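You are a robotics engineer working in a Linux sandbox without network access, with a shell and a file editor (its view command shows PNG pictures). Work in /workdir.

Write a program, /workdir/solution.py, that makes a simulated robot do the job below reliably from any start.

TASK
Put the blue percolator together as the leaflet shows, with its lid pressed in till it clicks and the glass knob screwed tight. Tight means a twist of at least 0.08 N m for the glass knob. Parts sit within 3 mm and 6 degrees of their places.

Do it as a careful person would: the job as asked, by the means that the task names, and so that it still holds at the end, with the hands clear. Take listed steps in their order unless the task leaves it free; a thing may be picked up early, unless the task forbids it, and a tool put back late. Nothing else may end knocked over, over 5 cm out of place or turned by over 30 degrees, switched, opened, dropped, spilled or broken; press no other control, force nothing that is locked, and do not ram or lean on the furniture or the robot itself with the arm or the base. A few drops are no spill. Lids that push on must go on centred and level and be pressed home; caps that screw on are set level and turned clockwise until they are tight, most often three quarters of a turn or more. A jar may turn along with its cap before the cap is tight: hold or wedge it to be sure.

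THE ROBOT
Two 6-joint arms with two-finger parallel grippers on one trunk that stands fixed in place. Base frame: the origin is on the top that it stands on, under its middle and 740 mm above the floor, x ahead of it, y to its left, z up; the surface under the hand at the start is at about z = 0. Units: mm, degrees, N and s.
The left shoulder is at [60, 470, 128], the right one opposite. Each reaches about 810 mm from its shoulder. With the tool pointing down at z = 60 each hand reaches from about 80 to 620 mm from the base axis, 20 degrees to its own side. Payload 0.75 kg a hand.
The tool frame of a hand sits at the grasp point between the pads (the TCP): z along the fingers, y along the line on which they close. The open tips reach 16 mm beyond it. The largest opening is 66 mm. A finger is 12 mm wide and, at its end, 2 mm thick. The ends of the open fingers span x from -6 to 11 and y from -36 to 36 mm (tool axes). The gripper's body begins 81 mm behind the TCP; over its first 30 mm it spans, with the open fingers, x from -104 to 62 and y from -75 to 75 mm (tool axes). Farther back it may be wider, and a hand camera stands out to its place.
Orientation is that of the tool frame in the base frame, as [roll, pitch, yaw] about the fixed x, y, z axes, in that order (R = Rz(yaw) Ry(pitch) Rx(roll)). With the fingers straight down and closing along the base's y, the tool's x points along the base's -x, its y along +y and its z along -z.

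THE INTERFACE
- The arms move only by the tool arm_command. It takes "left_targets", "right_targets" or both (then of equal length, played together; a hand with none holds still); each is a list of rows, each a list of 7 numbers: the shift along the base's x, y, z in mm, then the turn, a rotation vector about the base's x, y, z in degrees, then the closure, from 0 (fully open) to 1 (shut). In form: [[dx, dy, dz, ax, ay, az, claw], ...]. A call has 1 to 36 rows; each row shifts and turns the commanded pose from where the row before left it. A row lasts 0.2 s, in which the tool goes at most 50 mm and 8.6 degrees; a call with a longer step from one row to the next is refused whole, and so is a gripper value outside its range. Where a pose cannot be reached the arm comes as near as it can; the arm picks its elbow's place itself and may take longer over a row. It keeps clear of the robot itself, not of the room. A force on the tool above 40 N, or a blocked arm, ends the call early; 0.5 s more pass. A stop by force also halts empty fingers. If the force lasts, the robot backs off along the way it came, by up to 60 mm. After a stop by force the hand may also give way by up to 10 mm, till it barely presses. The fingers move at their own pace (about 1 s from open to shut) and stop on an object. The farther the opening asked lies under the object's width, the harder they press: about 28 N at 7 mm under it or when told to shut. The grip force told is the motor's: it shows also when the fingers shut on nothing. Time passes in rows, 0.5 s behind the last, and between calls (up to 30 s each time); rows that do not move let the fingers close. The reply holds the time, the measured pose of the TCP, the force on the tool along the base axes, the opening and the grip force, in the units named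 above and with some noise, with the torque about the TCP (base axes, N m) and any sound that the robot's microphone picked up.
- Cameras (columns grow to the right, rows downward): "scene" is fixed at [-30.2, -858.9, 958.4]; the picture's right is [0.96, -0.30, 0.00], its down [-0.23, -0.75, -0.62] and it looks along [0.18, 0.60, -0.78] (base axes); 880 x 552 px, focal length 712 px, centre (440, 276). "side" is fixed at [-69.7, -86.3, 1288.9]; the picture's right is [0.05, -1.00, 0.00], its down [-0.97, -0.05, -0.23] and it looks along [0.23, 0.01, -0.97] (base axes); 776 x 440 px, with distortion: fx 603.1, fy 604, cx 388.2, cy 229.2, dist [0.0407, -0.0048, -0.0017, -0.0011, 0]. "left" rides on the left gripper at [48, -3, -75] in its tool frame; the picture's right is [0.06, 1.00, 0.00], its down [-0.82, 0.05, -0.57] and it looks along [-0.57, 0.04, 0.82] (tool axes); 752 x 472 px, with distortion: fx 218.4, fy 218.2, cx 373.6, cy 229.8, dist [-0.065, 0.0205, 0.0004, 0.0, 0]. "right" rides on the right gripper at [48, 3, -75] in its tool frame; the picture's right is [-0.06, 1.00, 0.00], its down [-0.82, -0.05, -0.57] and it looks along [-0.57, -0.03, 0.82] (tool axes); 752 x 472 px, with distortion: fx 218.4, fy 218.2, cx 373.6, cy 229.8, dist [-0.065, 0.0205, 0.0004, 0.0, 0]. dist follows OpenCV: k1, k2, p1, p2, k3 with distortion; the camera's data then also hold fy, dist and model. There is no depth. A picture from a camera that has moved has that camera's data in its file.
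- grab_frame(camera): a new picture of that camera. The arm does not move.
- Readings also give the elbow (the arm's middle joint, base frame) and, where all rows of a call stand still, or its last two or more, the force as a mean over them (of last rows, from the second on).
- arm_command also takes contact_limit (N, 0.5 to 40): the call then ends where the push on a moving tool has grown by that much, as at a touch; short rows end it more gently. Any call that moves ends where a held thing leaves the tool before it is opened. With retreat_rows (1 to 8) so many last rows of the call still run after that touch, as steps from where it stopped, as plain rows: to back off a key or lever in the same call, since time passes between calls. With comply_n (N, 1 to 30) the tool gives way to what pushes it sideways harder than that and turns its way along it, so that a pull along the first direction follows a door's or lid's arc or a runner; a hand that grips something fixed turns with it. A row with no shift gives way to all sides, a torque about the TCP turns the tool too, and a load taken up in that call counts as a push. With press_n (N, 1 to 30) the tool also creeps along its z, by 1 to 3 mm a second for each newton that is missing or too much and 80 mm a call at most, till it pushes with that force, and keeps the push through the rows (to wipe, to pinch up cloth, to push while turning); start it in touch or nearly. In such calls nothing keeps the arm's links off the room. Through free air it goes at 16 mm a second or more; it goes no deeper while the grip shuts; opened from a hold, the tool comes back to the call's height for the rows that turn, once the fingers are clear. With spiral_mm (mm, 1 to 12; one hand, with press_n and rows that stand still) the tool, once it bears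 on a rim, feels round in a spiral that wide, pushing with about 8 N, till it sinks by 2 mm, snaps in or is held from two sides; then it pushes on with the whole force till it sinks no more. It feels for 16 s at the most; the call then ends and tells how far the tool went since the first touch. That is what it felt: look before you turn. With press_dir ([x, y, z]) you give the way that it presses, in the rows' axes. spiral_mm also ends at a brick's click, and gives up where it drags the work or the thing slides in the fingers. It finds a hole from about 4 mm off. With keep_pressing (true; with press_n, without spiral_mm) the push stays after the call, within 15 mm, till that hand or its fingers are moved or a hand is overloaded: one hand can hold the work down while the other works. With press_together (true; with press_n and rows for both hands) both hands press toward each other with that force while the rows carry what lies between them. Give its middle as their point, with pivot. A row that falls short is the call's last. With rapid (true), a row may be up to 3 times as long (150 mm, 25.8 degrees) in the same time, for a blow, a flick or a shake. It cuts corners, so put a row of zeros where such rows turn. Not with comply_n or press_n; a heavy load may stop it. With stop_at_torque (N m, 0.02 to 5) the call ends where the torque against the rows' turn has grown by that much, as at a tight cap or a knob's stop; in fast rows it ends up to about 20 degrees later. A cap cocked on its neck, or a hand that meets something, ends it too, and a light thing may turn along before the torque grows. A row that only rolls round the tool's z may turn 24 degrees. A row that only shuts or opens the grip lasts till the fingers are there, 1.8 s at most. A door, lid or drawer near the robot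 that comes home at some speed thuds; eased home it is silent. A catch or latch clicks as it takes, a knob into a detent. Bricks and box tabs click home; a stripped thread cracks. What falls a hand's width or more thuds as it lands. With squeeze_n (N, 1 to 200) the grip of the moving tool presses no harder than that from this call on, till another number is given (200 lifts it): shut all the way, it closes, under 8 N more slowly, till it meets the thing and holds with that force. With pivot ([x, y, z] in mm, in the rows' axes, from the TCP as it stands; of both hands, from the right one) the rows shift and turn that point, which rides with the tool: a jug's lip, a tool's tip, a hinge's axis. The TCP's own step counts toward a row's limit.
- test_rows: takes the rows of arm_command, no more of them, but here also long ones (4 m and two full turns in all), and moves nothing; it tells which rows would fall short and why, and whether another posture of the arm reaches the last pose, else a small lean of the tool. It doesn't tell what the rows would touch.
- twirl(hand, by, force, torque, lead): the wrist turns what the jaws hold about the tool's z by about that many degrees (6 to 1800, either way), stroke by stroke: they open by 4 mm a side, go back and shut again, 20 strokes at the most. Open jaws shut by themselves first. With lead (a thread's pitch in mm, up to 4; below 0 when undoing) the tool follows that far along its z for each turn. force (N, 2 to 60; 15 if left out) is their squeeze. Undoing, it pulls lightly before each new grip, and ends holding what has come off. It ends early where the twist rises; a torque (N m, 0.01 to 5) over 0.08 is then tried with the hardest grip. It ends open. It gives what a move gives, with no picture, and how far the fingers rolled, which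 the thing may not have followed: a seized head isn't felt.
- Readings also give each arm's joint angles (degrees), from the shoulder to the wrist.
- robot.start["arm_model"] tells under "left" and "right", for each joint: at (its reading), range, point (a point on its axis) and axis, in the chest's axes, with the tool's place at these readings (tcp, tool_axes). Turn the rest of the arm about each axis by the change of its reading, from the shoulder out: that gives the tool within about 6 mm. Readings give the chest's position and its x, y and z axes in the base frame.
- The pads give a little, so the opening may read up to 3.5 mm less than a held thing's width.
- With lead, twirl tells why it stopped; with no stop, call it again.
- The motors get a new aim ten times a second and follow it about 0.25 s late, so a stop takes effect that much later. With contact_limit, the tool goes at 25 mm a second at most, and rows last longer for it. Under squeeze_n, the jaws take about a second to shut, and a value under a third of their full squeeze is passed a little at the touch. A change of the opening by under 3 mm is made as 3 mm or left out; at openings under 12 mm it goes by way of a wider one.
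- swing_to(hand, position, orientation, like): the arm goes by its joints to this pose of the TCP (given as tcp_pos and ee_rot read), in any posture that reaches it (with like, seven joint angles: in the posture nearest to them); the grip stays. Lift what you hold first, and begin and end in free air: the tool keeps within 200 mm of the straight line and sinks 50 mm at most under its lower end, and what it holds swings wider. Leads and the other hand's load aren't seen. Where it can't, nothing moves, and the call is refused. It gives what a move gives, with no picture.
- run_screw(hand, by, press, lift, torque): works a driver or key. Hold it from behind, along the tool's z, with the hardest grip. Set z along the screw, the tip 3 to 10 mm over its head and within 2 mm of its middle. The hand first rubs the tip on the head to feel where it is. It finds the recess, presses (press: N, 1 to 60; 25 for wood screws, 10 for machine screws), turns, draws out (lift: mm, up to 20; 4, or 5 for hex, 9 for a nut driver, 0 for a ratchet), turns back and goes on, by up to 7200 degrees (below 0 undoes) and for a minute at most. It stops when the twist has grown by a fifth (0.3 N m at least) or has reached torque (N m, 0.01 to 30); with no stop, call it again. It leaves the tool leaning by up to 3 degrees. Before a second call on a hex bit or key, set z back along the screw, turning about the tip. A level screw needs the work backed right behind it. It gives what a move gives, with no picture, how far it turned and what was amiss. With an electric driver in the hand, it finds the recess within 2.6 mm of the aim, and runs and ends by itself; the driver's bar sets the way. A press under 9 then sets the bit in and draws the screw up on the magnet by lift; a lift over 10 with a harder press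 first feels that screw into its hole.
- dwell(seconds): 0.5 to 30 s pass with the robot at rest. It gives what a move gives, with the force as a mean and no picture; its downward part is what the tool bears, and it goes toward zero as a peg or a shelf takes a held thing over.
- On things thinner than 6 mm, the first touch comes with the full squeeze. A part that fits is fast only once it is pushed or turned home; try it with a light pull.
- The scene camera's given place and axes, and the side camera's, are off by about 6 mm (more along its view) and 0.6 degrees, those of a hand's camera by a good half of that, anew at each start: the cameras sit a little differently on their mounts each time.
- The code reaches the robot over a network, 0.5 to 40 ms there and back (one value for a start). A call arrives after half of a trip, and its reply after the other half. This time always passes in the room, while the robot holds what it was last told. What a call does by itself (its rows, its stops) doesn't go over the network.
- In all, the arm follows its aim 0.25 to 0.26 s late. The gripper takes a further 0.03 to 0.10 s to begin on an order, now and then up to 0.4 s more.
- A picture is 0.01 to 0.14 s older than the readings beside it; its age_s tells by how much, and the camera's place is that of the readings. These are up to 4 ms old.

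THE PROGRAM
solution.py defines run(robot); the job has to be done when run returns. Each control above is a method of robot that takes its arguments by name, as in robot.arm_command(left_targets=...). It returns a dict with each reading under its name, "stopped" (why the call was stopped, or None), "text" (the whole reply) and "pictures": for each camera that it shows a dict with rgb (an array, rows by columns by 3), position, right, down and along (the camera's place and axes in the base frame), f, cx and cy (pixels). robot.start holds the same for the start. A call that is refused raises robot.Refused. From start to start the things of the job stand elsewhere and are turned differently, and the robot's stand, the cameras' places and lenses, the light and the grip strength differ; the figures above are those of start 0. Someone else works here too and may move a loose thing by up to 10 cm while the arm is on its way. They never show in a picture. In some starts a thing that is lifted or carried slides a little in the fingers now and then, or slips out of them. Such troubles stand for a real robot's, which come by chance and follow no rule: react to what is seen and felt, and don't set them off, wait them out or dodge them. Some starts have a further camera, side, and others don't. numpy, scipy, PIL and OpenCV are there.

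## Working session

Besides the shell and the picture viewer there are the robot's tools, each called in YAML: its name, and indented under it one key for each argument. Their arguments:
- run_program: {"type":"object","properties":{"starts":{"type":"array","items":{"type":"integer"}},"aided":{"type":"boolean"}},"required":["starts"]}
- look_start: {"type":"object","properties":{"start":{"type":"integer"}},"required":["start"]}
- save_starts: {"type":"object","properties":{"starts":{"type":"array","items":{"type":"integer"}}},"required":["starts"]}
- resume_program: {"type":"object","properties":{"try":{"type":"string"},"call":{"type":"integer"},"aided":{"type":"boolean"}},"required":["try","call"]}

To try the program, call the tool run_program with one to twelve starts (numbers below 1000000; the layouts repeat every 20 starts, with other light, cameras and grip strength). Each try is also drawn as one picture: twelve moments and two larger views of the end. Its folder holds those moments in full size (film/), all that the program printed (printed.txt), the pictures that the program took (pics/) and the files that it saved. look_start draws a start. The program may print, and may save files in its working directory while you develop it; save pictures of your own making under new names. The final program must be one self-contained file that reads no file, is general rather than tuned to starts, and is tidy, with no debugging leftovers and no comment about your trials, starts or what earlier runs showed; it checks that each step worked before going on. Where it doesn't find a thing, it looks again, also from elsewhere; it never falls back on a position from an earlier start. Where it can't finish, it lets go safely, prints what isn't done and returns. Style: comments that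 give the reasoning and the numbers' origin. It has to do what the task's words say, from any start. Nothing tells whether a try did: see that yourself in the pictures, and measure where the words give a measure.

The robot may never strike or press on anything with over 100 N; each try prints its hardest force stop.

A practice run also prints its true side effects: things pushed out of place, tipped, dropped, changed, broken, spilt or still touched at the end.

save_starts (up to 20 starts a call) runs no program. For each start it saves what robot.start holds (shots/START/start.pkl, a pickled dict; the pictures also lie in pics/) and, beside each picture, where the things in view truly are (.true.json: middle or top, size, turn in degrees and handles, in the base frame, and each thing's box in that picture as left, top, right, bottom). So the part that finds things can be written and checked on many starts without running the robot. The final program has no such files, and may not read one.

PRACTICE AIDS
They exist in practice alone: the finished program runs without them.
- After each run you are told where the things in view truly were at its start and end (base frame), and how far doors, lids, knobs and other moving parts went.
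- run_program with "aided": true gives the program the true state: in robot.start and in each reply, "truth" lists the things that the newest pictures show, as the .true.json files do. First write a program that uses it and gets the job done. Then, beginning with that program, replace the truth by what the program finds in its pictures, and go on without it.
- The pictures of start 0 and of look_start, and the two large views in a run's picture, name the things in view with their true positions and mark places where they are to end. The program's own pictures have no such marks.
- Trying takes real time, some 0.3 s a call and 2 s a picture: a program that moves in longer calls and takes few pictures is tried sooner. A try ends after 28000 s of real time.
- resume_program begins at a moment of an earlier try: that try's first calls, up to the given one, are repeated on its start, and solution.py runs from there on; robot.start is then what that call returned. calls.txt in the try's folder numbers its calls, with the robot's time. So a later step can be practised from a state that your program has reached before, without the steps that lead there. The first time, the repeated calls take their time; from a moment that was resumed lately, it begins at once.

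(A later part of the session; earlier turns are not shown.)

```bash
cd /workdir && sed -n 300,570p src/f_job.py
```

```text
    def inside(self, arm, name):
        """Whether the held part's foot is down in the pot."""
        return over_pot(self.world, arm.tool @ self.world.where(name)) and self.height(arm, name) < 122

    def draw_out(self, arm, name, why):
        """Lifts the held part back over its mouth, for another try."""
        base, height = MOUTH[name]
        arm.rise(max(0.0, carried(self.world.where(base), height * UP)[2] - self.height(arm, name)) + 20)
        self.world.doubt(self.world.together("pot"), [2, 2, 0, 0, 0, 0])
        raise Setback("the %s %s" % (name, why))

    def bring(self, arm, name, above, heading):
        """Carries the held part up beside the pot, and from there to a little aside from the pose above its mouth.

        The part hides what is right under it; ahead of the mouth or beside it, the camera looks past it.
        """
        ways = []
        for off in range(-135, 181, 45):
            aside = shifted(above, *GRIPS[name].aside * way(heading + np.clip(off, -50, 50)))
            entry = shifted(above, *(SHAPES["pot"].radius + SHAPES[name].radius + 15) * way(heading + off))
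            if in_reach(arm.side, aside) and in_reach(arm.side, entry):
                ways.append((self.way_to(arm, entry)[0] + OVER_THINGS * norm(aside - entry), entry, aside))
        aside = shifted(above, *GRIPS[name].aside * way(heading))
        ways.append((self.way_to(arm, aside)[0], aside, aside))
        _, entry, aside = min(ways, key=lambda w: w[0])
        self.travel(arm, entry)
        arm.move([aside])

    def fit(self, arm, name, heading):
        """Brings the held part over its mouth, lines it up by two looks, and lowers it until it bears."""
        world, grip, (base, height) = self.world, GRIPS[name], MOUTH[name]

        def over(up):
            return tool_for(world.where(name), carried(world.where(base), height * UP) + up * UP, heading)

        def seated(up):
            return tool_for(world.where(name), np.r_[world.where("pot")[:2, 3], grip.seat + up], heading)
        if not self.inside(arm, name):
            self.bring(arm, name, over(26), heading)
            self.check_hold(arm, name)
            self.sight(arm, "pot")
            arm.move([over(26), over(20)])
            arm.approach(over(10), world.where(name)[:3, 3], 1.5)
            self.look(arm)
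            self.check_hold(arm, name)
            arm.approach(over(4), world.where(name)[:3, 3], 1.0 if name == "stem" else 0.5)
        foot, heading = world.where(name)[:3, 3], heading_of(arm.tool[:3, 1]) - 90
        sunk = True
        if name == "stem":  # it has 18 mm of room in the mouth, but a narrow well to find in the floor
            sunk = arm.lower(seated(24), foot, 15, 1.5)
            if sunk:
                self.look(arm)
                foot = world.where(name)[:3, 3]
                arm.approach(seated(12), foot, 0.6)
        elif name in ("basket", "plate"):
            sunk = arm.lower(over(-7), foot, 2, 0.35) and arm.lower(seated(5), foot, 6, 0.8)
        if sunk:
            arm.lower(seated(-7), foot, 2, 0.5)
        if 2.5 < self.height(arm, name) - grip.seat < 9 and name != "knob":
            arm.jiggle()
            arm.lower(seated(-7), foot, 2, 1.0)
        above = self.height(arm, name) - grip.seat
        if above > (7 if name == "stem" else 3.5):  # pictures tell the thin stem's height poorly
            self.draw_out(arm, name, "stuck %.0f mm above its seat" % above)
        if name == "lid":
            self.press_home(arm, seated(-20), foot)
        self.placed[name] = grip.seat
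        if name != "knob":
            self.leave(arm, name)

    def leave(self, arm, name):
        """Lets go of a seated part, and looks whether it is within 3 mm and 6 degrees, less a margin."""
        world, tool = self.world, arm.tool
        self.let_go(arm, name)
        if name == "lid":  # pressing shifts the light pot a little
            world.doubt(world.together("pot"), [2, 2, 0, 0, 0, 0])
            for hidden in ("stem", "basket", "plate"):
                world.forget(hidden)
        self.seat(name, 2.5 * SEATED)
        self.look(arm)
        off = inverse(world.where("pot")) @ world.where(name)
        if norm(off[:2, 3]) > 2.5 or lean_of(off) > 4.5:
            if name != "lid":
                self.grasp(arm, name, inverse(tool) @ world.anchor[name], arm.width)
                del self.placed[name]
                self.draw_out(arm, name, "sat askew")
            self.doubts.append("the %s doesn't look right in its seat" % name)
        self.done.append(name)

    def press_home(self, arm, goal, foot):
        """Pushes the lid until it clicks; a push fit takes up to 25 N."""
        for _ in range(3):
            arm.lower(goal, foot, 1.5, 0.7, force=31, until=lambda: arm.clicked)
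            if arm.clicked:
                return
            arm.ease()
        self.doubts.append("the lid's click wasn't heard")

    def regrip(self):
        """Takes hold of the knob in its socket, with the wrist turned far back, and presses on it."""
        world = self.world
        means = itertools.product(self.arms.values(), [hold_for("knob", tilt, TURNING_TIP) for tilt in (0, 10)])
        arm, hold = min(means, key=lambda m: stance_at_pot(world, m[0].side, "knob", m[1])[0])
        heading = stance_at_pot(world, arm.side, "knob", hold)[1]
        if heading is None:
            raise Failed("no arm can turn the knob")
        if len(self.failed) > 1 and arm.width < 5:  # the fingers keep closing on nothing
            del self.placed["knob"]
            world.on["knob"], self.turns, self.failed = None, [], []
            raise Setback("the knob isn't in its socket")
        tool = tool_for(hold, world.where("knob")[:3, 3], heading)
        taken = inverse(tool) @ world.where("knob")
        arm.grip(GRIPS["knob"].opening)
        self.travel(arm, shifted(tool, z=overlap("knob", hold) + NEAR + 5))
        self.sight(arm, "pot")
        self.failed.append(arm.side)
        self.grasp(arm, "knob", taken, GRIPS["knob"].width)
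        self.failed.clear()
        arm.lower(shifted(arm.tool, z=-10), TIP, 2, 1.0, force=PRESS)

    def screw(self):
        """One stroke on the knob, which sits on its thread: from a fresh grip as far round as the wrist goes."""
        world = self.world
        if sum(step for step, _ in self.turns) > 2 * THREAD:
            raise Failed("the knob doesn't get tight")
        if not world.holder["knob"]:
            self.regrip()
        arm, hold = self.arms[world.holder["knob"]], world.where("knob")
        room, place = Room(world, but=SHAPES), (arm.tool @ hold)[:3, 3]
        heading = last = heading_of(arm.tool[:3, 1]) - 90
        # The carrying grip leaves room for a quarter turn, which starts the thread.
        most = 360 if self.turns else 90
        while heading - last < most and clearance_at(room, arm.side, "knob", hold, place, last - 10, KNOB_STOPS) > 8:
            last -= 10
        tight = self.twist(arm, heading, last)
        self.placed["knob"] = self.height(arm, "knob")
        self.let_go(arm, "knob")
        world.doubt(world.together("pot"), [3, 3, 0, 0, 0, 0])  # the light pot follows the hand a little
        self.seat("knob", SEATED / 2)
        if tight:
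            self.done.append("knob")

    def twist(self, arm, heading, last):
        """One stroke about the knob's own axis, pressing on it; True once the knob is tight.

        The steps in which the thread runs free show how much of the torque is the wrist's friction.
        """
        world, hold = self.world, self.world.where("knob")
        foot, place = hold[:3, 3], (arm.tool @ hold)[:3, 3]
        lowest = carried(world.where("lid"), SHAPES["lid"].height * UP)[2] + 2  # for the fingertips
        while heading > last + 1:
            steps, torques = np.reshape(self.turns, (-1, 2)).T
            free = np.median(torques[:20]) if len(torques) > 3 else 0.05
            snug = steps.sum() > THREAD - 40 or (len(torques) > 1 and torques[-2:].mean() > free + 0.06)
            step = min(8.0 if snug else 15.0, heading - last)
            place[2] = self.height(arm, "knob")
            fix = arm.sideways(place - carried(arm.tool, foot), 2.0 if snug else 0.9)
            sink = (arm.drag + (FIRM if snug else PRESS) - arm.force) / STIFFNESS / 2 + PITCH * step / 360
            fix[2] = -np.clip(sink, -0.8, 1.5 * (carried(arm.tool, TIP)[2] > lowest))
            parts = np.linspace(0, 1, int(step / 4) + 2)
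            arc = [world.reading_for(arm.side, tool_for(hold, place, heading - k * step)) for k in parts]
            arm.send([nudged(arm.aim, gap_between(arc[0], T) + k * np.r_[fix, 0, 0, 0])
                      for k, T in zip(parts[1:], arc[1:])])
            heading -= step
            readings = [arm.torque]
            while len(readings) < 4 and np.mean(readings) > free + TIGHT - 0.02:  # one reading is noisy by 0.03 N m
                arm.send([arm.aim])
                readings.append(arm.torque)
            self.turns.append((step, np.mean(readings)))
            # A torque that stays a little lower through four steps is as sure; the pot then turns along.
            lasting = len(torques) > 4 and np.mean([*torques[-3:], np.mean(readings)]) > free + TIGHT - 0.02
            if lasting or np.mean(readings) > free + TIGHT:
                if steps.sum() < THREAD - 90:
                    self.doubts.append("the knob got tight early, so it may be cocked")
                return True
        return False

    # ------------------------------------------------------------ the whole

    def recover(self):
        """After a setback: gives up what has left the fingers or may have been knocked, and draws the hands up."""
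        world = self.world
        for name in self.upset - set(self.placed):
            if name in world.anchor and not world.holder[name]:
                self.lose(name, SHAPES[name].middle(world.where(name)))
        for arm in self.arms.values():
            name = self.held(arm)
            if name in self.placed:
                self.let_go(arm, name)
                self.seat(name)
            elif name and arm.emptied:
                self.lose(name, arm.tool[:3, 3])
                if name == "knob" and "lid" in world.anchor and norm((arm.tool - world.where("lid"))[:2, 3]) < 15:
                    self.placed[name] = GRIPS[name].seat  # it may be in its socket; the next grasp tells
                    self.seat(name)
            if not self.held(arm) and arm.claw == 1:
                arm.grip(arm.gap + 10)
            if arm.tool[2, 3] < 200:
                arm.rise(min(70.0, 210 - arm.tool[2, 3]))

    def advance(self, name):
        """Takes a part one leg further: to a spot on the top, into its seat, or one stroke down its thread."""
        world, spot = self.world, None
        self.find("pot")
        if name in self.placed:
            return self.screw() if name == "knob" else self.done.append(name)
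        self.find(name)
        if not world.holder[name]:
            leg = plan(world, name, self.failed) if stands(world, world.where(name)) else None
            leg = leg or plan_rescue(world, name, world.where(name), self.failed)
            if not leg:
                raise Failed("no arm can take the %s where it is" % name)
            spot = leg.spot
            self.failed.append(leg.key)
            self.pick(name, leg)
            self.failed.clear()
        arm = self.arms[world.holder[name]]
        heading = stance_at_pot(world, arm.side, name, world.where(name))[1]
        if spot is None and heading is not None:
            self.fit(arm, name, heading)
        else:
            self.put_down(arm, name, spot)

    def add(self, name):
        """Gets one part into its place, starting afresh from what is known after each setback."""
        shaken, setbacks = False, 0
        for arm in self.arms.values():
            arm.clicked = False
        for _ in range(24):  # an untroubled part takes up to five legs
            try:
                if shaken:
                    self.recover()
                    if setbacks % 5 == 0 and not any(self.world.holder.values()):
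                        self.world.unlearn()  # a false match may have misled the filter
                shaken = False
                self.advance(name)
            except Setback as what:
                print("Setback: %s." % what)
                shaken, setbacks = True, setbacks + 1
            if name in self.done:
                return
            if sum(arm.knocks for arm in self.arms.values()) > 3:
                raise Failed("the hands keep running into something")
        raise Failed("too many setbacks with the " + name)

    def finish(self, arm):
        """Puts down what the hand still holds, and takes it out of the way."""
        for _ in range(3):
            try:
                if name := self.held(arm):
                    self.recover()
                    if self.held(arm):
                        self.put_down(arm, name, None)
                return self.park(arm)
            except (Setback, Failed, arm.robot.Refused) as what:
                print("Setback: %s." % what)


def run(robot):
    job = Job(robot)
    try:
        for name in GRIPS:
            job.add(name)
    except (Failed, robot.Refused) as why:
        print("Stopped: %s." % why)
    for arm in job.arms.values():
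        job.finish(arm)
    left = ["the %s isn't in place" % name for name in GRIPS if name not in job.done] + job.doubts
    print("Not done: %s." % "; ".join(left) if left else "The percolator is put together.")
```

```bash
cd /workdir && cat src/e_find.py
```

```text
# ---------------------------------------------------------------- finding the things

# Seen from above, each part is a disc that is less yellow than the wooden top. Its radius and
# height, and the range of the blue and the green tint that `tint` gives on it.
DISCS = {"pot": (44, 135, (0.4, 9), (-9, 9)), "lid": (44, 11, (0.4, 1.25), (-9, 9)),
         "knob": (12, 15, (0.06, 0.5), (0.03, 0.14)), "stem": (21, 6, (0.0, 0.5), (-9, 0.035)),
         "plate": (27, 8, (0.0, 0.5), (-9, 0.035)), "basket": (27, 44, (0.0, 0.5), (-9, 0.035))}
LYING, PERCHED = np.array([4, 4, 1, 2, 2, 4.0]), np.array([5, 5, 6, 6, 6, 2.0])  # doubts about a fallen part
LIKELY, SURE = 0.44, 0.55  # scores of `locate`: what clutter stays under, and what ends the search at once
STANDING = np.array([1, 1, 0.05, 0.02, 0.02, 0.01])  # the doubt about a part that stands on the top


def plane(xs, ys, z):
    return np.stack(np.broadcast_arrays(xs, ys[:, None], z), -1)


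def read_off(shot, image, points):
    """The image at these points (camera frame, rows by columns), nan where they don't show."""
    pixels = shot.pixels(points)
    return np.where(sample(shot.free, pixels, cv2.INTER_NEAREST) > 0, sample(image, pixels), np.nan)


def mean_of(values, axis=None):
    """The mean of what isn't nan; 0 if all is."""
    return np.nansum(values, axis) / np.maximum(np.isfinite(values).sum(axis), 1)


def tint(world, shot):
    """Notes how much bluer than the wood each pixel is, and how much greener than a grey of that tint.

    Both are logarithms of ratios to red, which shading leaves as they are.
    """
    logs = np.log(cv2.GaussianBlur(shot.rgb.astype(np.float32), (0, 0), 1.0) + 6)
    blue, green = logs[..., 2] - logs[..., 0], logs[..., 1] - logs[..., 0]
    top = carried(world.seen_from(shot), plane(np.arange(-100, 500, 10.0), np.arange(-650, 480, 10.0), 0.0))
    # Things may cover half of the top in a picture, but all are bluer than the wood.
    blue, green = (t - np.nanpercentile(np.append(read_off(shot, t, top), t.mean()), 35) for t in (blue, green))
    shot.blue, shot.green = blue, green - 0.38 * blue


def right_colour(shot, name, T):
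    """Whether a part at T (camera frame) has its colour, as far as it shows."""
    radius, height, *ranges = DISCS[name]
    points = carried(T, [[k * radius * way(a) + height * UP for a in range(0, 360, 20)] for k in (0.76, 0.92)])
    values = [read_off(shot, image, points) for image in (shot.blue, shot.green)]
    return np.isfinite(values[0]).sum() < 6 or all(low < np.nanmedian(v) < high
                                                   for v, (low, high) in zip(values, ranges))


def blobs(world, shot, name):
    """The likeliest places of a part, going by the colour of its disc against the wood round it."""
    radius, height = DISCS[name][:2]
    T, cell = world.seen_from(shot), radius / 6
    eye = inverse(T)[:3, 3]
    if eye[2] < height + 30:
        return []
    # Out to 60 degrees from straight down; beyond that the discs are too flat to tell.
    span = np.arange(-1.7, 1.7, cell / (eye[2] - height)) * (eye[2] - height)
    grid = plane(eye[0] + span, eye[1] + span, height)
    enamel = name in ("pot", "lid")
    values = read_off(shot, shot.blue if enamel else np.minimum(shot.blue, 0.25), carried(T, grid))
    seen = np.isfinite(values).astype(np.float32)
    values = np.nan_to_num(values).astype(np.float32)

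    def mean(outer, inner=-1.0):
        r = np.hypot(*np.mgrid[-7:8, -7:8])
        kernel = ((r > inner) & (r < outer)).astype(np.float32)
        share, total = (cv2.filter2D(image, -1, kernel / kernel.sum()) for image in (seen, values))
        return np.where(share > 0.6, total / np.maximum(share, 0.1), np.nan)
    patch = mean(1.5)
    ring = np.sort([np.roll(patch, np.round(10 * way(a)[:2]).astype(int), (0, 1))
                    for a in range(0, 360, 30)], axis=0)
    # The fifth bluest of 12 patches: the part's own body may cover a few, a larger thing covers more.
    around = np.take_along_axis(ring, np.maximum(np.isfinite(ring).sum(0) * 2 // 3 - 1, 0)[None], 0)[0]
    score = np.nan_to_num(mean(5.1) - around)
    if name == "pot":  # with the basket in it, it is a blue ring round a grey middle
        score = np.fmax(score, mean(6.4, 4.3) - mean(3.5))
    peaks = (score == cv2.dilate(score, np.ones((11, 11)))) & (score > (0.3 if enamel else 0.04))
    peaks &= enamel | (around < 0.13)
    places = grid[peaks][np.argsort(-score[peaks])] * [1, 1, 0]
    # What seems to lie behind the leaflet is a picture on it.
    places = places[Room(world, but=SHAPES).clearance(np.linspace(places + height * UP, eye, 20)).min(0) > 0]
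    return [p for p in places if right_colour(shot, name, T @ pose(p))][:6]


def hollowness(shot, name, T):
    """From -1 to 1: the plate's flat top is lit evenly all round, the basket's inside is not."""
    points = carried(T, [[r * way(a) + DISCS[name][1] * UP for a in range(0, 360, 15)] for r in range(15, 24, 2)])
    light = np.median(2 * np.log(read_off(shot, shot.image[..., 0].copy(), points)), axis=0)
    # The spread is about 0.08 on the plate and 0.29 in the basket.
    return np.clip((np.nanstd(light) - 0.15) / 0.06, -1, 1) if np.isfinite(light).sum() > 8 else 0.0


def sightings(world, shot, name):
    """Fits of a part standing on the top, each with its `place` and a `merit` that is above 0 if it is likely."""
    T, found = world.seen_from(shot), []
    axes = np.kron(np.eye(2), T[:3, :3])
    spread = axes @ np.diag([4.0, 4.0, 6.0, 2.5, 2.5, 0.01]) ** 2 @ axes.T
    for place in blobs(world, shot, name):
        fit = Match(shot, SHAPES[name], T @ pose(place), np.zeros(6), spread, world.unhidden(shot, name))
        fit.place = (inverse(T) @ fit.pose)[:3, 3] * [1, 1, 0]
        # Clutter reaches a share of about 0.35, more for the knob's short outline.
        fit.merit = (fit.share - {"basket": 0.3, "knob": 0.4}.get(name, 0.36)) * fit.whole
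        taken = any(norm(world.where(n)[:2, 3] - fit.place[:2]) < SHAPES[n].radius + 10
                    for n in world.anchor if n != name and not world.holder[n])
        if fit.merit > 0 and fit.whole > 0.55 and not taken and right_colour(shot, name, fit.pose):
            if {"basket": "plate", "plate": "basket"}.get(name) in set(SHAPES) - set(world.anchor):
                # From above, the outlines of these two are nearly alike.
                fit.merit *= hollowness(shot, name, fit.pose) * (1 if name == "basket" else -1)
            found.append(fit)
    return found


def identify(world, shots, name):
    """Finds a part that stands anywhere on the top, and enters it in the filter. False if it isn't seen."""
    fits = [fit for shot in shots for fit in sightings(world, shot, name)]
    # Views agree within about 50 mm before the arms' errors are learnt.
    support = [fit.merit + sum(f.merit for f in fits if f.shot is not fit.shot and norm(f.place - fit.place) < 50)
               for fit in fits]
    likely = [(total + fit.merit, fit) for total, fit in zip(support, fits) if total > 0.05 and fit.merit > 0]
    if not likely:
        return False
    best = max(likely, key=lambda entry: entry[0])[1]
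    world.put(name, pose(best.place), STANDING * [30, 30, 1, 1, 1, 1])
    world.accept(world.match(best.shot, name, best.pose))
    # The shots that showed the part by themselves come first: they leave the others less to search.
    merits = {id(f.shot): f.merit for f in fits if norm(f.place - best.place) < 50}
    for shot in sorted(shots, key=lambda s: -merits.get(id(s), 0)):
        if shot is not best.shot:
            confirm(world, shot, name)
    return True


def confirm(world, shot, name):
    """Learns from a shot if it shows the part where the filter allows it to be; returns the match if so."""
    if world.on[name] == "lid":  # in its socket, the glass knob shows too little of its outline to be measured
        return None
    found = world.match(shot, name)
    if found.count < 22:
        return None
    # Clutter reaches a share of about 0.3; more the shorter the piece of outline and the wider the search.
    # The knob's faint outline is spared that, as its green tint tells it from clutter.
    wide = 0.0 if world.holder[name] or name == "knob" else np.clip(0.015 * (found.reach - 3), 0, 0.15)
    if found.share < 0.3 + wide + (0.03 if found.whole > 0.6 else 10 / found.count):
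        return None
    # For six degrees of freedom, a surprise over 17 is rarer than 1 in 100: the part may have shifted.
    if found.surprise > 17 and not world.holder[name] and found.share > 0.5:
        world.doubt(world.together(name), [8, 8, 0, 0, 0, 0])
        found = world.match(shot, name, found.pose)
    if found.surprise > 30:
        return None
    if name in ("lid", "knob") and not world.holder[name] and world.where(name)[2, 3] < 60:
        if not right_colour(shot, name, found.pose):
            return None
    world.accept(found)
    return found


def strays(world, shots):
    """Places where something unknown lies on the top: they are bluer than the wood in every shot."""
    room, grid = Room(world), plane(np.arange(-160, 630, 3.0), np.arange(-800, 660, 3.0), 14.0)
    tints = np.array([read_off(shot, shot.blue, carried(world.seen_from(shot), grid)) for shot in shots])
    # The shots agree only to a few millimetres, and the stem is thin.
    wider = np.array([cv2.dilate(np.nan_to_num(t, nan=-1.0), np.ones((3, 3))) for t in tints])
    least = np.where(np.isnan(tints), 9, wider).min(0).astype(np.float32)
    rise = cv2.morphologyEx(least, cv2.MORPH_TOPHAT, np.ones((41, 41)))  # drops all that is wider than the lid
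    odd = (rise > 0.06) & (np.isfinite(tints).sum(0) > 1) & (room.clearance(grid - 11 * UP) > 8)
    _, _, stats, middles = cv2.connectedComponentsWithStats(odd.astype(np.uint8))
    cells = [(round(row), round(column)) for area, (column, row) in zip(9 * stats[1:, 4], middles[1:])
             if 250 < area < 12000]
    # A place that known things hide from every shot has their colour.
    eyes = [inverse(world.seen_from(shot))[:3, 3] for shot in shots]
    return [grid[cell] * [1, 1, 0] for cell in cells
            if any(np.isfinite(t[cell]) and room.clearance(np.linspace(grid[cell], eye, 40)).min() > 0
                   for t, eye in zip(tints, eyes))]


def suspects(world, shots, name):
    """The places that are worth a close look for a fallen part.

    One is the pot's mouth, but not for the knob: in outline, the lid's socket is too much like it.
    """
    standing = [fit.place for shot in shots for fit in sightings(world, shot, name) if fit.merit > 0.05]
    mouth = carried(world.where("pot"), SHAPES["pot"].height * UP)
    return standing + strays(world, shots) + [mouth] * (name != "knob")


def close_views(room, side, name, place):
    """Up to three poses of the tool that show a part at this place from the left, from behind and from the right."""
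    size, bearing = SHAPES[name].size, heading_of(place - SHOULDER[side])
    R, hand = downward(bearing), hand_points(OPEN)
    # The camera's offsets for each millimetre of its height keep the part clear of the fingers in the picture.
    for back, left in ((0.1, 0.6), (0.45, 0.0), (0.1, -0.6)):
        for up in size + np.arange(115, 300, 30):
            eye = place + up * UP + (up - size / 2) * (left * way(bearing + 90) - back * way(bearing))
            tool = reachable(side, pose(eye - R @ CAMERA, R), 15)
            if in_bounds(tool, hand) and room.around([tool], hand)[0] > 25 and tool[2, 3] > place[2] + size + 25:
                yield tool
                break


def poses_on_top(name, place):
    """The ways in which a part can lie at about this place."""
    shape, poses = SHAPES[name], []
    for lean in RESTS[name]:
        if lean % 180:
            ways = [(heading, along * way(heading)) for heading in range(0, 360, 10)
                    for along in np.linspace(-1, 1, int(shape.height / 18)) * (shape.height - 30) / 2.5]
        else:
            ways = [(0, offset) for offset in plane(*[np.arange(-12.0, 13, 6)] * 2, 0.0).reshape(-1, 3)]
        for heading, offset in ways:
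            T = pose(R=turn(lean * way(heading + 90)))
            poses.append(shifted(T, *place + offset - shape.middle(T) * [1, 1, 0] - shape.span(T)[0] * UP))
    return poses


def poses_on_pot(name, mouth):
    """The ways in which a part can end on the pot: in its seat, or about the mouth, leaning inward or outward."""
    poses = [pose([*mouth[:2], GRIPS[name].seat])]
    for heading, off, lean in itertools.product(range(0, 360, 20), (6, 18, 30, 42), (-50, -30, -12, 0, 12, 30, 50)):
        poses.append(pose(mouth + off * way(heading) - abs(lean) / 10 * UP, turn(lean * way(heading + 90))))
    return poses


def locate(world, shots, name, place):
    """The score and the pose of the part's best fit about this place, by the share of its outline in the shots."""
    shape, scored, best = SHAPES[name], [], (0.0, None)
    poses, doubt = (poses_on_pot(name, place), PERCHED) if place[2] > 0 else (poses_on_top(name, place), LYING)
    nudges = np.random.default_rng(0).normal(size=(300, 6)) * doubt
    views = [(shot, world.seen_from(shot), cv2.GaussianBlur(shot.edges, (0, 0), 1.5), world.unhidden(shot, name))
             for shot in shots]
    for T in poses:
        total, count = np.zeros(len(nudges)), 40  # as if that many points had no edge: little outline says little
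        for shot, C, field, in_view in views:
            outline = project(shot, shape, C @ T, in_view)
            if len(outline[0]):
                total += agreement(field, *outline, nudges @ np.kron(np.eye(2), C[:3, :3]).T).sum(1)
                count += len(outline[0])
        scored.append((total.max() / count, round(lean_of(T)), nudged(T, nudges[total.argmax()])))
    scored.sort(key=lambda entry: (entry[1], -entry[0]))
    for _, alike in itertools.groupby(scored, key=lambda entry: entry[1]):
        for _, _, T in list(alike)[:4]:
            trial, fits = copy.deepcopy(world), []
            trial.put(name, T, 0.6 * doubt)
            for shot in shots:
                fits.append(trial.match(shot, name))
                trial.accept(fits[-1])
            share = sum(f.worth * f.count for f in fits if f.count) / (20 + sum(f.count for f in fits))
            share += 0.1 * (name == "stem")  # when it lies, its polished flanks mirror the wood
            if share > best[0]:
                best = (share, trial.where(name))
    return best


def find_leaflet(world, shots):
    """The leaflet's pose: its foot is a 420 mm line with bare wood before it and beyond its ends."""
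    xs, ys = np.arange(-100, 900, 8.0), np.arange(-1000, 1000, 8.0)
    grid = plane(xs, ys, 0.0)
    paper = mean_of(np.array([np.clip(read_off(s, s.blue, carried(world.seen_from(s), grid)) / 0.08 - 1, 0, 1)
                              for s in shots]), 0).astype(np.float32)
    best, offsets = (0.55, None), plane(*[np.arange(-280, 281, 8.0)] * 2, 0.0)
    for yaw in range(-135, -44, 3):
        along, behind = abs(offsets @ way(yaw)), offsets @ way(yaw + 90)
        inside = (along < 205) & (behind > 0) & (behind < 35)
        before, beyond = (along < 205) & (behind < 0) & (behind > -35), (abs(along - 245) < 25) & (abs(behind) < 15)
        kernel = inside / inside.sum() - before / before.sum() - 0.6 * beyond / beyond.sum()
        score = cv2.filter2D(paper, -1, kernel) * (abs(xs - 420) < 240)
        row, column = np.unravel_index(score.argmax(), score.shape)
        if score[row, column] > best[0]:
            best = (score[row, column], pose(grid[row, column] + 96 * way(yaw + 90), turn([0, 0, yaw])))
    return best[1]


def find_handle(world, shots):
    """The heading of the pot's handle: it and the spout opposite are darker than the wood beside them."""
    # Points (r, z) on the middle lines of the handle and, with r below 0, of the spout.
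    line = np.array([(70, 115), (82, 114), (92, 103), (92, 88), (92, 72), (92, 56), (84, 38), (70, 36),
                     (-68, 57), (-74, 72), (-76, 88), (-77, 104), (-84, 117), (-91, 127)], float)
    headings = np.arange(0, 360, 3)
    points = np.array([line[:, :1] * way(h) + line[:, 1:] * UP for h in headings])
    darkness = []
    for shot in shots:
        T = world.seen_from(shot, "pot")
        eye, flat = inverse(T)[:3, 3], points.reshape(-1, 3)
        covered = SHAPES["pot"].hides(flat, eye, 3) | SHAPES["pot"].hides(flat, 2 * flat - eye, 3)
        red = np.log(read_off(shot, shot.image[..., 0].copy(), carried(T, points)))
        red[covered.reshape(red.shape)] = np.nan
        darkness.append(np.clip(np.minimum(np.roll(red, 4, 0), np.roll(red, -4, 0)) - red, 0, 0.3))
    return float(headings[np.nansum(darkness, axis=(0, 2)).argmax()])
```

```bash
cd /workdir && cat src/b_vision.py; cat tmp/r4.py; cat tmp/r5.py
```

```text
# ---------------------------------------------------------------- pictures

def camera_pose(picture):
    axes = np.array([picture["right"], picture["down"], picture["along"]], float).T
    return pose(picture["position"], nearest_rotation(axes))


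def edge_field(image, floor):
    """Edge strength (0 to 1) and direction at each pixel, as the cosine and sine of twice its angle.

    Doubling the angle makes light-to-dark and dark-to-light alike, which polished metal needs,
    and lets clutter average to nothing. Slopes under floor count little.
    """
    gx = cv2.Sobel(image, cv2.CV_32F, 1, 0, scale=1 / 8)
    gy = cv2.Sobel(image, cv2.CV_32F, 0, 1, scale=1 / 8)
    xx, yy, xy = (cv2.transform(g, np.ones((1, 3))) for g in (gx * gx, gy * gy, gx * gy))
    scale = floor**2 + cv2.dilate(xx + yy, np.ones((3, 3)))
    return cv2.merge([(xx - yy) / scale, 2 * xy / scale])


def sample(image, pixels, how=cv2.INTER_LINEAR):
    return cv2.remap(image, np.asarray(pixels, np.float32), None, how)


class Shot:
    """A picture of a hand camera, with the arm's joint angles and the fingers' gap."""

    def __init__(self, picture, side, mount, gap):
        self.side, self.mount, self.gap = side, mount, gap
        self.rgb = np.asarray(picture["rgb"])[..., :3]
        self.focus = np.array([picture["f"], picture.get("fy", picture["f"])], float)
        self.middle = np.array([picture["cx"], picture["cy"]], float)
        self.lens = np.array(picture.get("dist", np.zeros(5)), float)
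        self.joints = joints_for(side, camera_pose(picture) @ inverse(mount))
        # The root evens out the grain between the pot's dark inside and the bright table.
        self.image = cv2.GaussianBlur(np.sqrt(self.rgb.astype(np.float32) + 4), (0, 0), 0.6)
        slopes = norm(self.image[:170:3, 2::3] - self.image[:170:3, :-2:3], axis=2) / 2
        self.floor = max(0.1, 2.5 * float(np.median(slopes)))
        self.edges = edge_field(self.image, self.floor)
        self.free = np.ones(self.rgb.shape[:2], np.uint8)

    def pixels(self, points):
        """Where points of the camera's frame show; those behind it land outside the picture."""
        x, y = (points[..., i] / np.maximum(points[..., 2], 1e-3) for i in (0, 1))
        k1, k2, p1, p2, k3 = self.lens
        r = np.minimum(x * x + y * y, 6.0)
        gain = 1 + r * (k1 + r * (k2 + r * k3))
        bent = [x * gain + 2 * p1 * x * y + p2 * (r + 2 * x * x),
                y * gain + 2 * p2 * x * y + p1 * (r + 2 * y * y)]
        return np.clip(np.stack(bent, -1) * self.focus + self.middle, -3000, 3000)

    def cover(self, corners, margin=3):
        """Marks the picture of a convex body (corners in the camera's frame) as of no use."""
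        a, b = np.triu_indices(len(corners), 1)
        points = np.linspace(corners[a], corners[b], 12).reshape(-1, 3)
        points = points[points[:, 2] > 0.3 * norm(points[:, :2], axis=1)]
        if len(points) > 2:
            hull = cv2.convexHull(np.round(self.pixels(points)).astype(np.int32))
            cv2.fillConvexPoly(self.free, hull, 0)
            cv2.polylines(self.free, [hull], True, 0, 2 * margin)

    def is_free(self, pixels):
        return sample(self.free, pixels.reshape(-1, 1, 2), cv2.INTER_NEAREST).ravel() > 0


def project(shot, shape, T, in_view):
    """The outline of a part at T (camera frame): its pixels, their normals, and how they move with a nudge."""
    points, tangents = shape.outline(inverse(T)[:3, 3])
    points, tangents = carried(T, points), tangents @ T[:3, :3].T
    pixels = shot.pixels(points)
    keep = in_view(points, pixels)
    points, tangents, pixels = points[keep], tangents[keep], pixels[keep]
    slope = np.stack([shot.pixels(points + d) - pixels for d in 0.01 * np.eye(3)], -1) / 0.01
    along = np.einsum("nij,nj->ni", slope, tangents)
    normals = along[:, ::-1] * [-1, 1] / np.maximum(norm(along, axis=1), 1e-9)[:, None]
    swing = np.stack([np.cross(axis, points - T[:3, 3]) for axis in np.radians(np.eye(3))], -1)
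    return pixels, normals, np.concatenate([slope, slope @ swing], -1)


def agreement(field, pixels, normals, slope, nudges):
    """For each nudge and each point of an outline, how well the edge field runs along it."""
    values = sample(field, pixels + (nudges @ slope.reshape(-1, 6).T).reshape(len(nudges), -1, 2))
    return values[..., 0] * (normals[:, 0] ** 2 - normals[:, 1] ** 2) + values[..., 1] * 2 * normals.prod(1)


class Match:
    """An outline fitted to a picture.

    The part is expected at `seen_at` (camera frame) nudged by `mean`, with covariance `spread`.
    The result is the nudge `shift`, its covariance `cov`, the `share` of the outline that
    lies on an edge of the picture, the `count` of outline points that were in view, and
    the `reach` in pixels over which it had to be sought.
    """

    def __init__(self, shot, shape, seen_at, mean, spread, in_view, start=None):
        self.shot, self.shape, self.seen_at, self.in_view = shot, shape, seen_at, in_view
        self.mean, self.spread, self.firmness = mean, spread, np.linalg.inv(spread)
        self.shift, self.cov, self.share, self.count, self.worth = mean, spread, 0.0, 0, -np.inf
        self.surprise, self.reach = 0.0, 0.0
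        for shift in self.search() if start is None else [start]:
            self.refine(shift)

    @property
    def pose(self):
        return nudged(self.seen_at, self.shift)

    @property
    def whole(self):
        """How much of the outline was in view."""
        return self.count / max(len(self.shape.outline(inverse(self.pose)[:3, 3])[0]), 1)

    def project(self, shift):
        return project(self.shot, self.shape, nudged(self.seen_at, shift), self.in_view)

    def search(self):
        """Starts for refine: random nudges, in narrowing rounds on ever sharper edge fields."""
        pixels, _, slope = self.project(self.mean)
        if len(pixels) < 12:
            return []
        root = np.linalg.cholesky(self.spread)
        reach = self.reach = np.sqrt(((slope @ root) ** 2).sum((1, 2)).mean())
        dice = np.random.default_rng(0)
        starts, width = [self.mean], 1.4
        while reach * width > 0.8:
            blur = max(0.6, reach * width / 9)
            field = cv2.GaussianBlur(self.shot.edges, (0, 0), blur)
            found = []
            for start in starts:
                pixels, normals, moves = self.project(start)
                if len(pixels) < 12:
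                    continue
                steps = dice.normal(size=(2400 // len(starts), 6)) @ root.T * width
                steps[0] = 0
                off = start + steps - self.mean
                cost = ((off @ self.firmness) * off).sum(1)
                scores = agreement(field, pixels, normals, moves, steps).mean(1) * (1 - np.minimum(cost / 150, 0.5))
                found += [(scores[k], start + steps[k]) for k in np.argsort(-scores)[:30]]
            # Rival starts are kept apart, since a rim's inner edge also fits its outer one.
            starts = []
            for _, shift in sorted(found, key=lambda f: -f[0]):
                if len(starts) < 4 and all(np.sqrt(((slope @ (shift - s)) ** 2).sum(1).mean()) > 2.5 * blur
                                           for s in starts):
                    starts.append(shift)
            width /= 2.5
            if not starts:
                break
        return starts

    def offsets(self, pixels, normals, window):
        """Along each normal, the offset of the likeliest edge in the window, and its weight."""
        steps = np.arange(-window - 1.5, window + 1.6, 0.5)
        lines = pixels[:, None] + steps[:, None] * normals[:, None]
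        tangents = 0.8 * normals[:, None, ::-1] * [-1, 1]
        values = sum(sample(self.shot.image, lines + k * tangents, cv2.INTER_CUBIC) for k in (-1, 0, 1)) / 3
        rise = norm(values[:, 2:] - values[:, :-2], axis=2)
        left, mid, right = rise[:, :-2], rise[:, 1:-1], rise[:, 2:]
        place = steps[2:-2] + 0.25 * (left - right) / np.minimum(left - 2 * mid + right, -1e-6)
        strength = mid**2 / (mid**2 + (2 * self.shot.floor) ** 2) * ((mid > left) & (mid >= right))
        best = (strength * np.exp(-np.minimum((place / window) ** 2, 20) * 1.5)).argmax(1)
        rows = np.arange(len(pixels))
        return np.clip(place[rows, best], -9, 9), strength[rows, best]

    def refine(self, shift):
        """Robust least squares on the edges' offsets; keeps the result if it is the best so far."""
        for window in (3.0, 2.0, 2.0, 1.5, 1.5, 1.5):
            pixels, normals, slope = self.project(shift)
            if len(pixels) < 12:
                return
            offsets, strength = self.offsets(pixels, normals, window)
            rows = np.einsum("ni,nij->nj", normals, slope)
            # Neighbours on an edge err alike, so all count as 25 free points good to 0.3 px.
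            weight = strength / (1 + (3.5 * offsets / window) ** 2) * min(1, 25 / len(pixels)) / 0.3**2
            cov = np.linalg.inv(self.firmness + (rows.T * weight) @ rows)
            shift = shift + cov @ (rows.T @ (weight * offsets) - self.firmness @ (shift - self.mean))
        aligned = agreement(self.shot.edges, pixels, normals, slope, np.zeros((1, 6)))[0]
        share = float(np.mean(np.exp(-(offsets / 0.9) ** 2) * np.clip(aligned / 0.6, 0, 1) * (strength > 0)))
        surprise = float((shift - self.mean) @ self.firmness @ (shift - self.mean))
        if share - surprise / 250 > self.worth:
            self.shift, self.cov, self.share, self.count = shift, cov, share, len(pixels)
            self.surprise, self.worth = surprise, share - surprise / 250


def edge_bias(shape, T):
    """The covariance of the nudge by which blur and glare shift a whole outline alike, by half a pixel.

    That misleads most about the distance of a small, far part, which only its size tells; as that
    error is alike from look to look, it counts double.
    """
    middle = shape.middle(T)
    far = norm(middle)
    ray, size = middle / far, max(shape.radius, shape.height / 2)
    slip = 0.5 * far / 218  # in mm at the part; 218 px is the focal length
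    cov = np.diag([slip] * 3 + [np.degrees(slip / size)] * 3) ** 2
    cov[:3, :3] += np.outer(ray, ray) * (2 * slip * far / size) ** 2
    lever = np.eye(6)
    lever[:3, 3:] = np.radians(np.cross(np.eye(3), T[:3, 3] - middle).T)
    return lever @ cov @ lever.T


# ---------------------------------------------------------------- what the robot believes

class World:
    """One Kalman filter over both arms' errors and the poses of the parts.

    A part's six numbers nudge its `anchor`: a pose in the base frame, or in the tool frame
    of its `holder`.
    """

    def __init__(self):
        sizes = {"left": len(ARM_ERRORS), "right": len(ARM_ERRORS), **dict.fromkeys(SHAPES, 6)}
        ends = np.cumsum(list(sizes.values()))
        self.slots = {name: np.arange(end - sizes[name], end) for name, end in zip(sizes, ends)}
        self.leaflet, self.handles = None, range(0, 360, 20)
        self.unlearn()

    def unlearn(self):
        self.P = np.diag(np.r_[ARM_ERRORS, ARM_ERRORS, np.ones(6 * len(SHAPES))] ** 2)
        self.x = np.zeros(len(self.P))
        self.anchor, self.holder, self.on = {}, {}, {}

    def put(self, name, T, sd, holder=None, on=None):
        """Starts a part's estimate anew at T; if it is on another part, it shares that one's errors."""
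        slot = self.slots[name]
        self.x[slot], self.P[slot], self.P[:, slot] = 0, 0, 0
        if on:
            self.P[slot] = self.P[self.slots[on]]
            self.P[:, slot] = self.P[:, self.slots[on]]
        self.P[slot, slot] += np.square(sd)
        self.anchor[name], self.holder[name], self.on[name] = T, holder, on

    def doubt(self, names, sd):
        """Widens the estimate of parts that may have moved together."""
        for a, b in itertools.product(names, repeat=2):
            self.P[self.slots[a], self.slots[b]] += np.square(sd)

    def together(self, name):
        """The parts that move along with this one: the pot and what sits in it are one lot."""
        lot = [n for n in self.anchor if n == "pot" or self.on[n]]
        return lot if name in lot else [name]

    def forget(self, name):
        self.anchor.pop(name, None)
        self.holder.pop(name, None)

    def where(self, name, x=None):
        """A part's pose, in the tool frame if it is held."""
        return nudged(self.anchor[name], (self.x if x is None else x)[self.slots[name]])

    def true_tool(self, side, read):
        return tool_at(side, joints_for(side, read), self.x[self.slots[side]])

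    def reading_for(self, side, tool):
        """What the arm reads when its tool truly is at this pose."""
        read = tool
        for _ in range(4):
            read = nudged(read, gap_between(self.true_tool(side, read), tool))
        return read

    def seen_from(self, shot, name=None, x=None):
        """A part's pose in the camera's frame; "tool" gives the tool's, no name the base's."""
        x = self.x if x is None else x
        errors = x[self.slots[shot.side]]
        T = inverse(nudged(shot.mount, errors[MOUNT]))
        if name == "tool":
            return T
        if self.holder.get(name) != shot.side:
            T = T @ inverse(tool_at(shot.side, shot.joints, errors))
        return T if name is None else T @ self.where(name, x)

    def mask_fingers(self, shot):
        shot.free[:] = 1
        shot.free[:4] = shot.free[:, :4] = shot.free[:, -4:] = 0
        shot.free[405:] = 0  # the gripper's body fills the rows below
        for hull in Fingers(shot.gap).hulls():
            shot.cover(carried(self.seen_from(shot, "tool"), hull))

    def unhidden(self, shot, name):
        """A test of points (camera frame) for being hidden by the fingers or by another part."""
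        others = [(SHAPES[n], inverse(self.seen_from(shot, n))) for n in self.anchor
                  if n != name and self.holder[n] in (None, shot.side)]

        def in_view(points, pixels):
            keep = shot.is_free(pixels) if len(points) else np.zeros(0, bool)
            for shape, T in others:
                near = carried(T, points)
                # Only a part whose bounding ball some ray meets is worth the full test.
                ray = (near - T[:3, 3]) / norm(points, axis=1)[:, None]
                miss = norm(np.cross(ray, UP * shape.height / 2 - T[:3, 3]), axis=1)
                if (miss < np.hypot(shape.radius, shape.height / 2) + 2).any():
                    keep &= ~(shape.hides(near, T[:3, 3], 1.0) | shape.hides(near, T[:3, 3], -1.0))
            return keep
        return in_view

    def match(self, shot, name, last=None):
        """Fits a part ("tool": the fingers) to a shot, from the pose `last` if one is known.

        Nothing is learnt until `accept`.
        """
        if name == "tool":
            shape, in_view = Fingers(shot.gap), lambda points, pixels: np.ones(len(points), bool)
        else:
            shape, in_view = SHAPES[name], self.unhidden(shot, name)
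        used = np.r_[self.slots[shot.side], self.slots.get(name, [])].astype(int)
        # The readings' own noise and what the error model leaves over, as a nudge of the camera.
        noise = np.diag([0.03] * 3 + [0.01] * 3 if name == "tool" or self.holder[name]
                        else [0.18] * 3 + [0.05] * 3) ** 2
        x, reach = self.x, 0.0
        for _ in range(3):
            T = self.seen_from(shot, name, x)
            A = np.zeros((6, len(x)))
            for i in used:
                A[:, i] = gap_between(T, self.seen_from(shot, name, x + 0.01 * (np.arange(len(x)) == i))) / 0.01
            lever = np.eye(6)
            lever[:3, 3:] = np.radians(np.cross(np.eye(3), T[:3, 3]).T)
            spread = A @ self.P @ A.T + lever @ noise @ lever.T + (0 if name == "tool" else edge_bias(shape, T))
            found = Match(shot, shape, T, A @ (self.x - x), spread, in_view,
                          None if last is None else gap_between(T, last))
            gain = self.P @ A.T @ found.firmness
            x = self.x + gain @ (found.shift - found.mean)
            last, reach = found.pose, max(reach, found.reach)
            # The error model is linear only over small corrections: after a large one, once more.
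            if found.count == 0 or (norm(found.shift[:3]) < 3 and norm(found.shift[3:]) < 1):
                break
        found.x, found.P, found.reach = x, self.P - gain @ (spread - found.cov) @ gain.T, reach
        return found

    def accept(self, found):
        self.x, self.P = found.x, (found.P + found.P.T) / 2


exec(open('/workdir/dev/t19.py').read())
for run,name,n in (('029_start65','knob',884),('029_start87','stem',158)):
    c=[c for c in cases(run,[name]) if c[0]==n][0]; W,close,high=shots_of(run,c); sh,T=locate(W,close,name,c[2]); W.put(name,T,LOCATED)
    L=plan_rescue(W,name,T); print(sh,lean_of(T),L and (L.side,polar(L.side,L.tool)))
    room=Room(W,[name]); R=[]
    ways=list(ways_to_take(name,T))+list(ways_to_take(name,pose(SHAPES[name].middle(T)-15*UP)))*(name=='knob')
    for tool,grip in ways:
        hand=hand_points(grip.opening)
        for side in SHOULDER:
            if in_reach(side,tool) and not fouls_top(tool,hand):
                x,y,z=(carried(tool,hand)-SHOULDER[side]*[1,1,0]).T
                R.append((room.around([shifted(tool,z=z) for z in (0,40,100)],hand).min(),np.hypot(x,y)[z<93].min(),gets_there(side,tool,hand),side,polar(side,tool)))
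    for r in sorted(R,key=lambda r:-r[0])[:4]+sorted([r for r in R if r[2]],key=lambda r:-r[0])[:3]: print(r)
exec(open('/workdir/dev/off.py').read())
C=[]
for d in glob.glob('shots/*/start.pkl'):
    S=pickle.load(open(d,'rb'))
    for cam in ('side','scene'):
        p=S['pictures'].get(cam)
        if p is None: continue
        for side in SHOULDER:
            T=inverse(camera_pose(p))@read_pose(S,side); c=carried(T,[-20,0,-90]); u=p['f']*c[:2]/c[2]+[p['cx'],p['cy']]; h,w=p['rgb'].shape[:2]; r=150*p['f']/c[2]
            if c[2]>0 and r*.7<u[0]<w-r*.7 and r*.7<u[1]<h-r*.7: e=inverse(T)[:3,3]; C.append((r,e/norm(e),p,T,u))
C.sort(key=lambda c:-c[0]); sel=[]
for c in C:
    if all(c[1]@s[1]<.93 for s in sel): sel.append(c)
BOX=eval(sys.argv[1]); ims=[]
for r,e,p,T,u in sel[:12]:
    z=200/r; im=((p['rgb'][...,:3]/255)**.5*255).astype(np.uint8); out=cv2.warpAffine(im,np.array([[z,0,200-u[0]*z],[0,z,200-u[1]*z]]),(400,400),flags=cv2.INTER_CUBIC)
    def px(P):
        c=carried(T,P); q=cv2.projectPoints(c[None],np.zeros(3),np.zeros(3),np.array([[p['f'],0,p['cx']],[0,p.get('fy',p['f']),p['cy']],[0,0,1.]]),np.array(p.get('dist',[0]*5),float))[0].ravel(); return tuple(np.round((q-u)*z+200).astype(int))
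    for B,col in zip(BOX,[(255,0,0),(0,255,0),(0,255,255),(255,255,0)]):
        P=list(itertools.product(*B))
        for a,b in itertools.combinations(P,2):
            if sum(x!=y for x,y in zip(a,b))==1: cv2.line(out,px(a),px(b),col,1,cv2.LINE_AA)
    for s in (1,-1): cv2.circle(out,px((4,33*s,16)),3,(255,0,255),-1)
    ims.append(label(out,str(e.round(2))))
sheet(ims,4,'tmp/a.png')
```

```bash
cd /workdir && cp -r src tmp/src_ctx8_start && cat tmp/ed.py && cat dev/t1.py && (time python3 dev/t1.py 0 1 2 3 4 5 6 7 8 9 10 11 12 13 14 15 16 17 18 19 > tmp/plans_box.txt 2>&1); cat tmp/plans_box.txt | head -150
```

```text
def sub(path,*pairs):
    s=open(path).read()
    for a,b in zip(pairs[::2],pairs[1::2]):
        if isinstance(a,tuple):
            i=s.index(a[0]); j=s.index(a[1],i) if a[1] else len(s); s=s[:i]+b+s[j:]
        else:
            assert s.count(a)==1,(s.count(a),a); s=s.replace(a,b)
    open(path,'w').write(s)
exec(open('/workdir/dev/off.py').read())
def truth(k):
    T={}
    for f in glob.glob('/workdir/shots/%d/pics/*.true.json'%k):
        for t in json.load(open(f))['things']: T.setdefault(NAMES[t['name']],t)
    return T
for k in map(int,sys.argv[1:]):
    T=truth(k); W=World(); t0=time.time()
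    for n in SHAPES: W.put(n,pose([*T[n]['centre'][:2],0]),STANDING)
    W.leaflet=pose([*T['leaflet']['centre'][:2],0],turn([0,0,T['leaflet']['yaw']])); W.handles=[T['pot']['yaw'],T['pot']['yaw']+180]
    o=[]
    for n in GRIPS:
        t=n+':'
        for leg in range(4):
            L=plan(W,n,[])
            if not L: t+=' FAIL'; break
            (side,tilt),spot=L.key,L.spot
            h=hold_for(n,tilt); p=W.where(n)[:3,3]; c,hd=stance_on_top(Room(W,[n]),side,n,h,p)
            t+=' %s%+.0f h%.0f c%.0f'%(side[0],tilt,hd-heading_of(p-SHOULDER[side]),c)
            if spot is None: t+='>c%.0f'%stance_at_pot(W,side,n,h)[0]; break
            t+='>(%d,%d)'%tuple(spot[:2]); W.put(n,pose(spot),STANDING)
        W.put(n,shifted(W.where('pot'),z=GRIPS[n].seat),STANDING,on='pot'); o.append(t)
    print(k,'%.0fs'%(time.time()-t0),' | '.join(o))
0 16s stem: r+0 h0 c0>c0 | basket: l+0 h60 c5>(140,60) r+0 h0 c0>c0 | plate: l+0 h0 c0>(140,60) r+0 h0 c0>c0 | lid: r+0 h0 c0>c0 | knob: r+0 h0 c0>c0
1 12s stem: l+12 h0 c0>c0 | basket: l+6 h0 c0>c0 | plate: l+0 h0 c0>c4 | lid: r+0 h15 c1>c8 | knob: r-9 h0 c0>(140,-210) r+0 h0 c0>c0
2 18s stem: l+0 h0 c0>c0 | basket: l+0 h0 c0>c0 | plate: l+0 h0 c0>c0 | lid: r-18 h0 c0>c10 | knob: r+0 h-15 c3>(350,0) l+0 h30 c4>c0
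3 14s stem: l+0 h0 c0>c0 | basket: l+0 h0 c0>c0 | plate: l+0 h0 c0>c0 | lid: r+0 h0 c0>(200,-30) l+0 h0 c0>c0 | knob: r+0 h-30 c2>(170,-60) l+0 h0 c0>c0
4 28s stem: r+0 h0 c0>c0 | basket: l+0 h0 c0>(200,60) r+0 h0 c0>c0 | plate: l+0 h0 c0>(290,30) r+0 h0 c0>c0 | lid: r+0 h0 c0>c0 | knob: r-9 h0 c0>(260,-330) r+0 h0 c0>c0
5 16s stem: r+0 h0 c0>c0 | basket: l+0 h0 c0>(230,30) r+0 h0 c0>c0 | plate: l+0 h0 c0>(350,0) r+0 h0 c0>c0 | lid: r+0 h0 c0>c0 | knob: r+0 h0 c0>c0
6 28s stem: r+12 h0 c0>c0 | basket: l+0 h30 c2>(140,60) r+0 h0 c0>c0 | plate: l+0 h0 c0>(140,60) r+0 h0 c0>c0 | lid: r+0 h0 c0>c0 | knob: r-9 h-120 c11>(290,-330) r+0 h0 c0>c0
7 6s stem: l+0 h0 c0>(140,30) r+0 h0 c0>c0 | basket: l-12 h0 c0>c11 | plate: l-9 h0 c0>c11 | lid: r+0 h-30 c2>c0 | knob: r+0 h0 c0>c0
8 22s stem: l+0 h0 c0>(230,0) r+0 h0 c0>c0 | basket: l+0 h0 c0>(200,60) r+0 h0 c0>c0 | plate: l+0 h0 c0>(230,60) r+0 h0 c0>c0 | lid: r+0 h0 c0>c0 | knob: r+0 h0 c0>c0
9 12s stem: l+0 h0 c0>(200,0) r+0 h0 c0>c0 | basket: r+12 h45 c6>c0 | plate: l+0 h0 c0>(170,60) r+0 h0 c0>c0 | lid: r+0 h0 c0>c0 | knob: r+0 h0 c0>c0
10 13s stem: r+0 h-15 c1>c0 | basket: l-12 h0 c0>c11 | plate: l-9 h0 c0>c11 | lid: r+0 h0 c0>c0 | knob: r-9 h15 c1>(200,-270) r+0 h0 c0>c0
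11 23s stem: r+24 h0 c0>c0 | basket: l+0 h0 c0>(170,60) r+0 h0 c0>c0 | plate: l+0 h0 c0>(170,60) r+0 h0 c0>c0 | lid: r+0 h0 c0>c0 | knob: r+9 h105 c9>(230,-300) r+0 h0 c0>c0
12 14s stem: r+12 h0 c0>c0 | basket: l+0 h0 c0>(260,30) r+0 h0 c0>c0 | plate: l+0 h0 c0>(260,30) r+0 h0 c0>c0 | lid: r+0 h-15 c1>c0 | knob: r+0 h60 c8>c0
13 0s stem: r+0 h0 c0>c0 | basket: r+0 h0 c0>c0 | plate: r+0 h0 c0>c0 | lid: r+0 h0 c0>c0 | knob: r+0 h15 c1>c0
14 8s stem: r+0 h-75 c6>c0 | basket: r+12 h0 c0>c0 | plate: l+0 h0 c0>(230,60) r+0 h0 c0>c0 | lid: r+0 h0 c0>c0 | knob: r+0 h0 c0>c0
15 17s stem: r+0 h0 c0>c0 | basket: l+0 h0 c0>(170,-30) r+0 h0 c0>c0 | plate: r+9 h0 c0>c0 | lid: r+0 h0 c0>c0 | knob: r-9 h-15 c1>(20,-270) r+0 h0 c0>c0
16 25s stem: l+0 h0 c0>(110,-30) r+0 h0 c0>c0 | basket: r+0 h0 c0>c0 | plate: l+0 h0 c0>(230,60) r+0 h0 c0>c0 | lid: r+0 h-15 c1>c0 | knob: r-9 h0 c0>(290,-330) r+0 h0 c0>c0
17 0s stem: l+24 h0 c0>c0 | basket: l+0 h0 c0>c9 | plate: l+0 h0 c0>c8 | lid: r+0 h-30 c2>c5 | knob: r+0 h0 c0>c0
18 18s stem: r+0 h0 c0>c0 | basket: l+0 h0 c0>(170,60) r+0 h0 c0>c0 | plate: r+0 h0 c0>c0 | lid: r+0 h0 c0>c0 | knob: r-18 h-45 c4>(50,-240) r+0 h0 c0>c0
19 17s stem: l+0 h0 c0>(110,30) r+0 h0 c0>c0 | basket: r+12 h0 c0>c0 | plate: l-9 h0 c0>c11 | lid: r+0 h0 c0>c0 | knob: r-9 h0 c0>(80,-210) r+0 h0 c0>c0
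real	5m6.478s
user	5m6.389s
sys	0m0.044s
```

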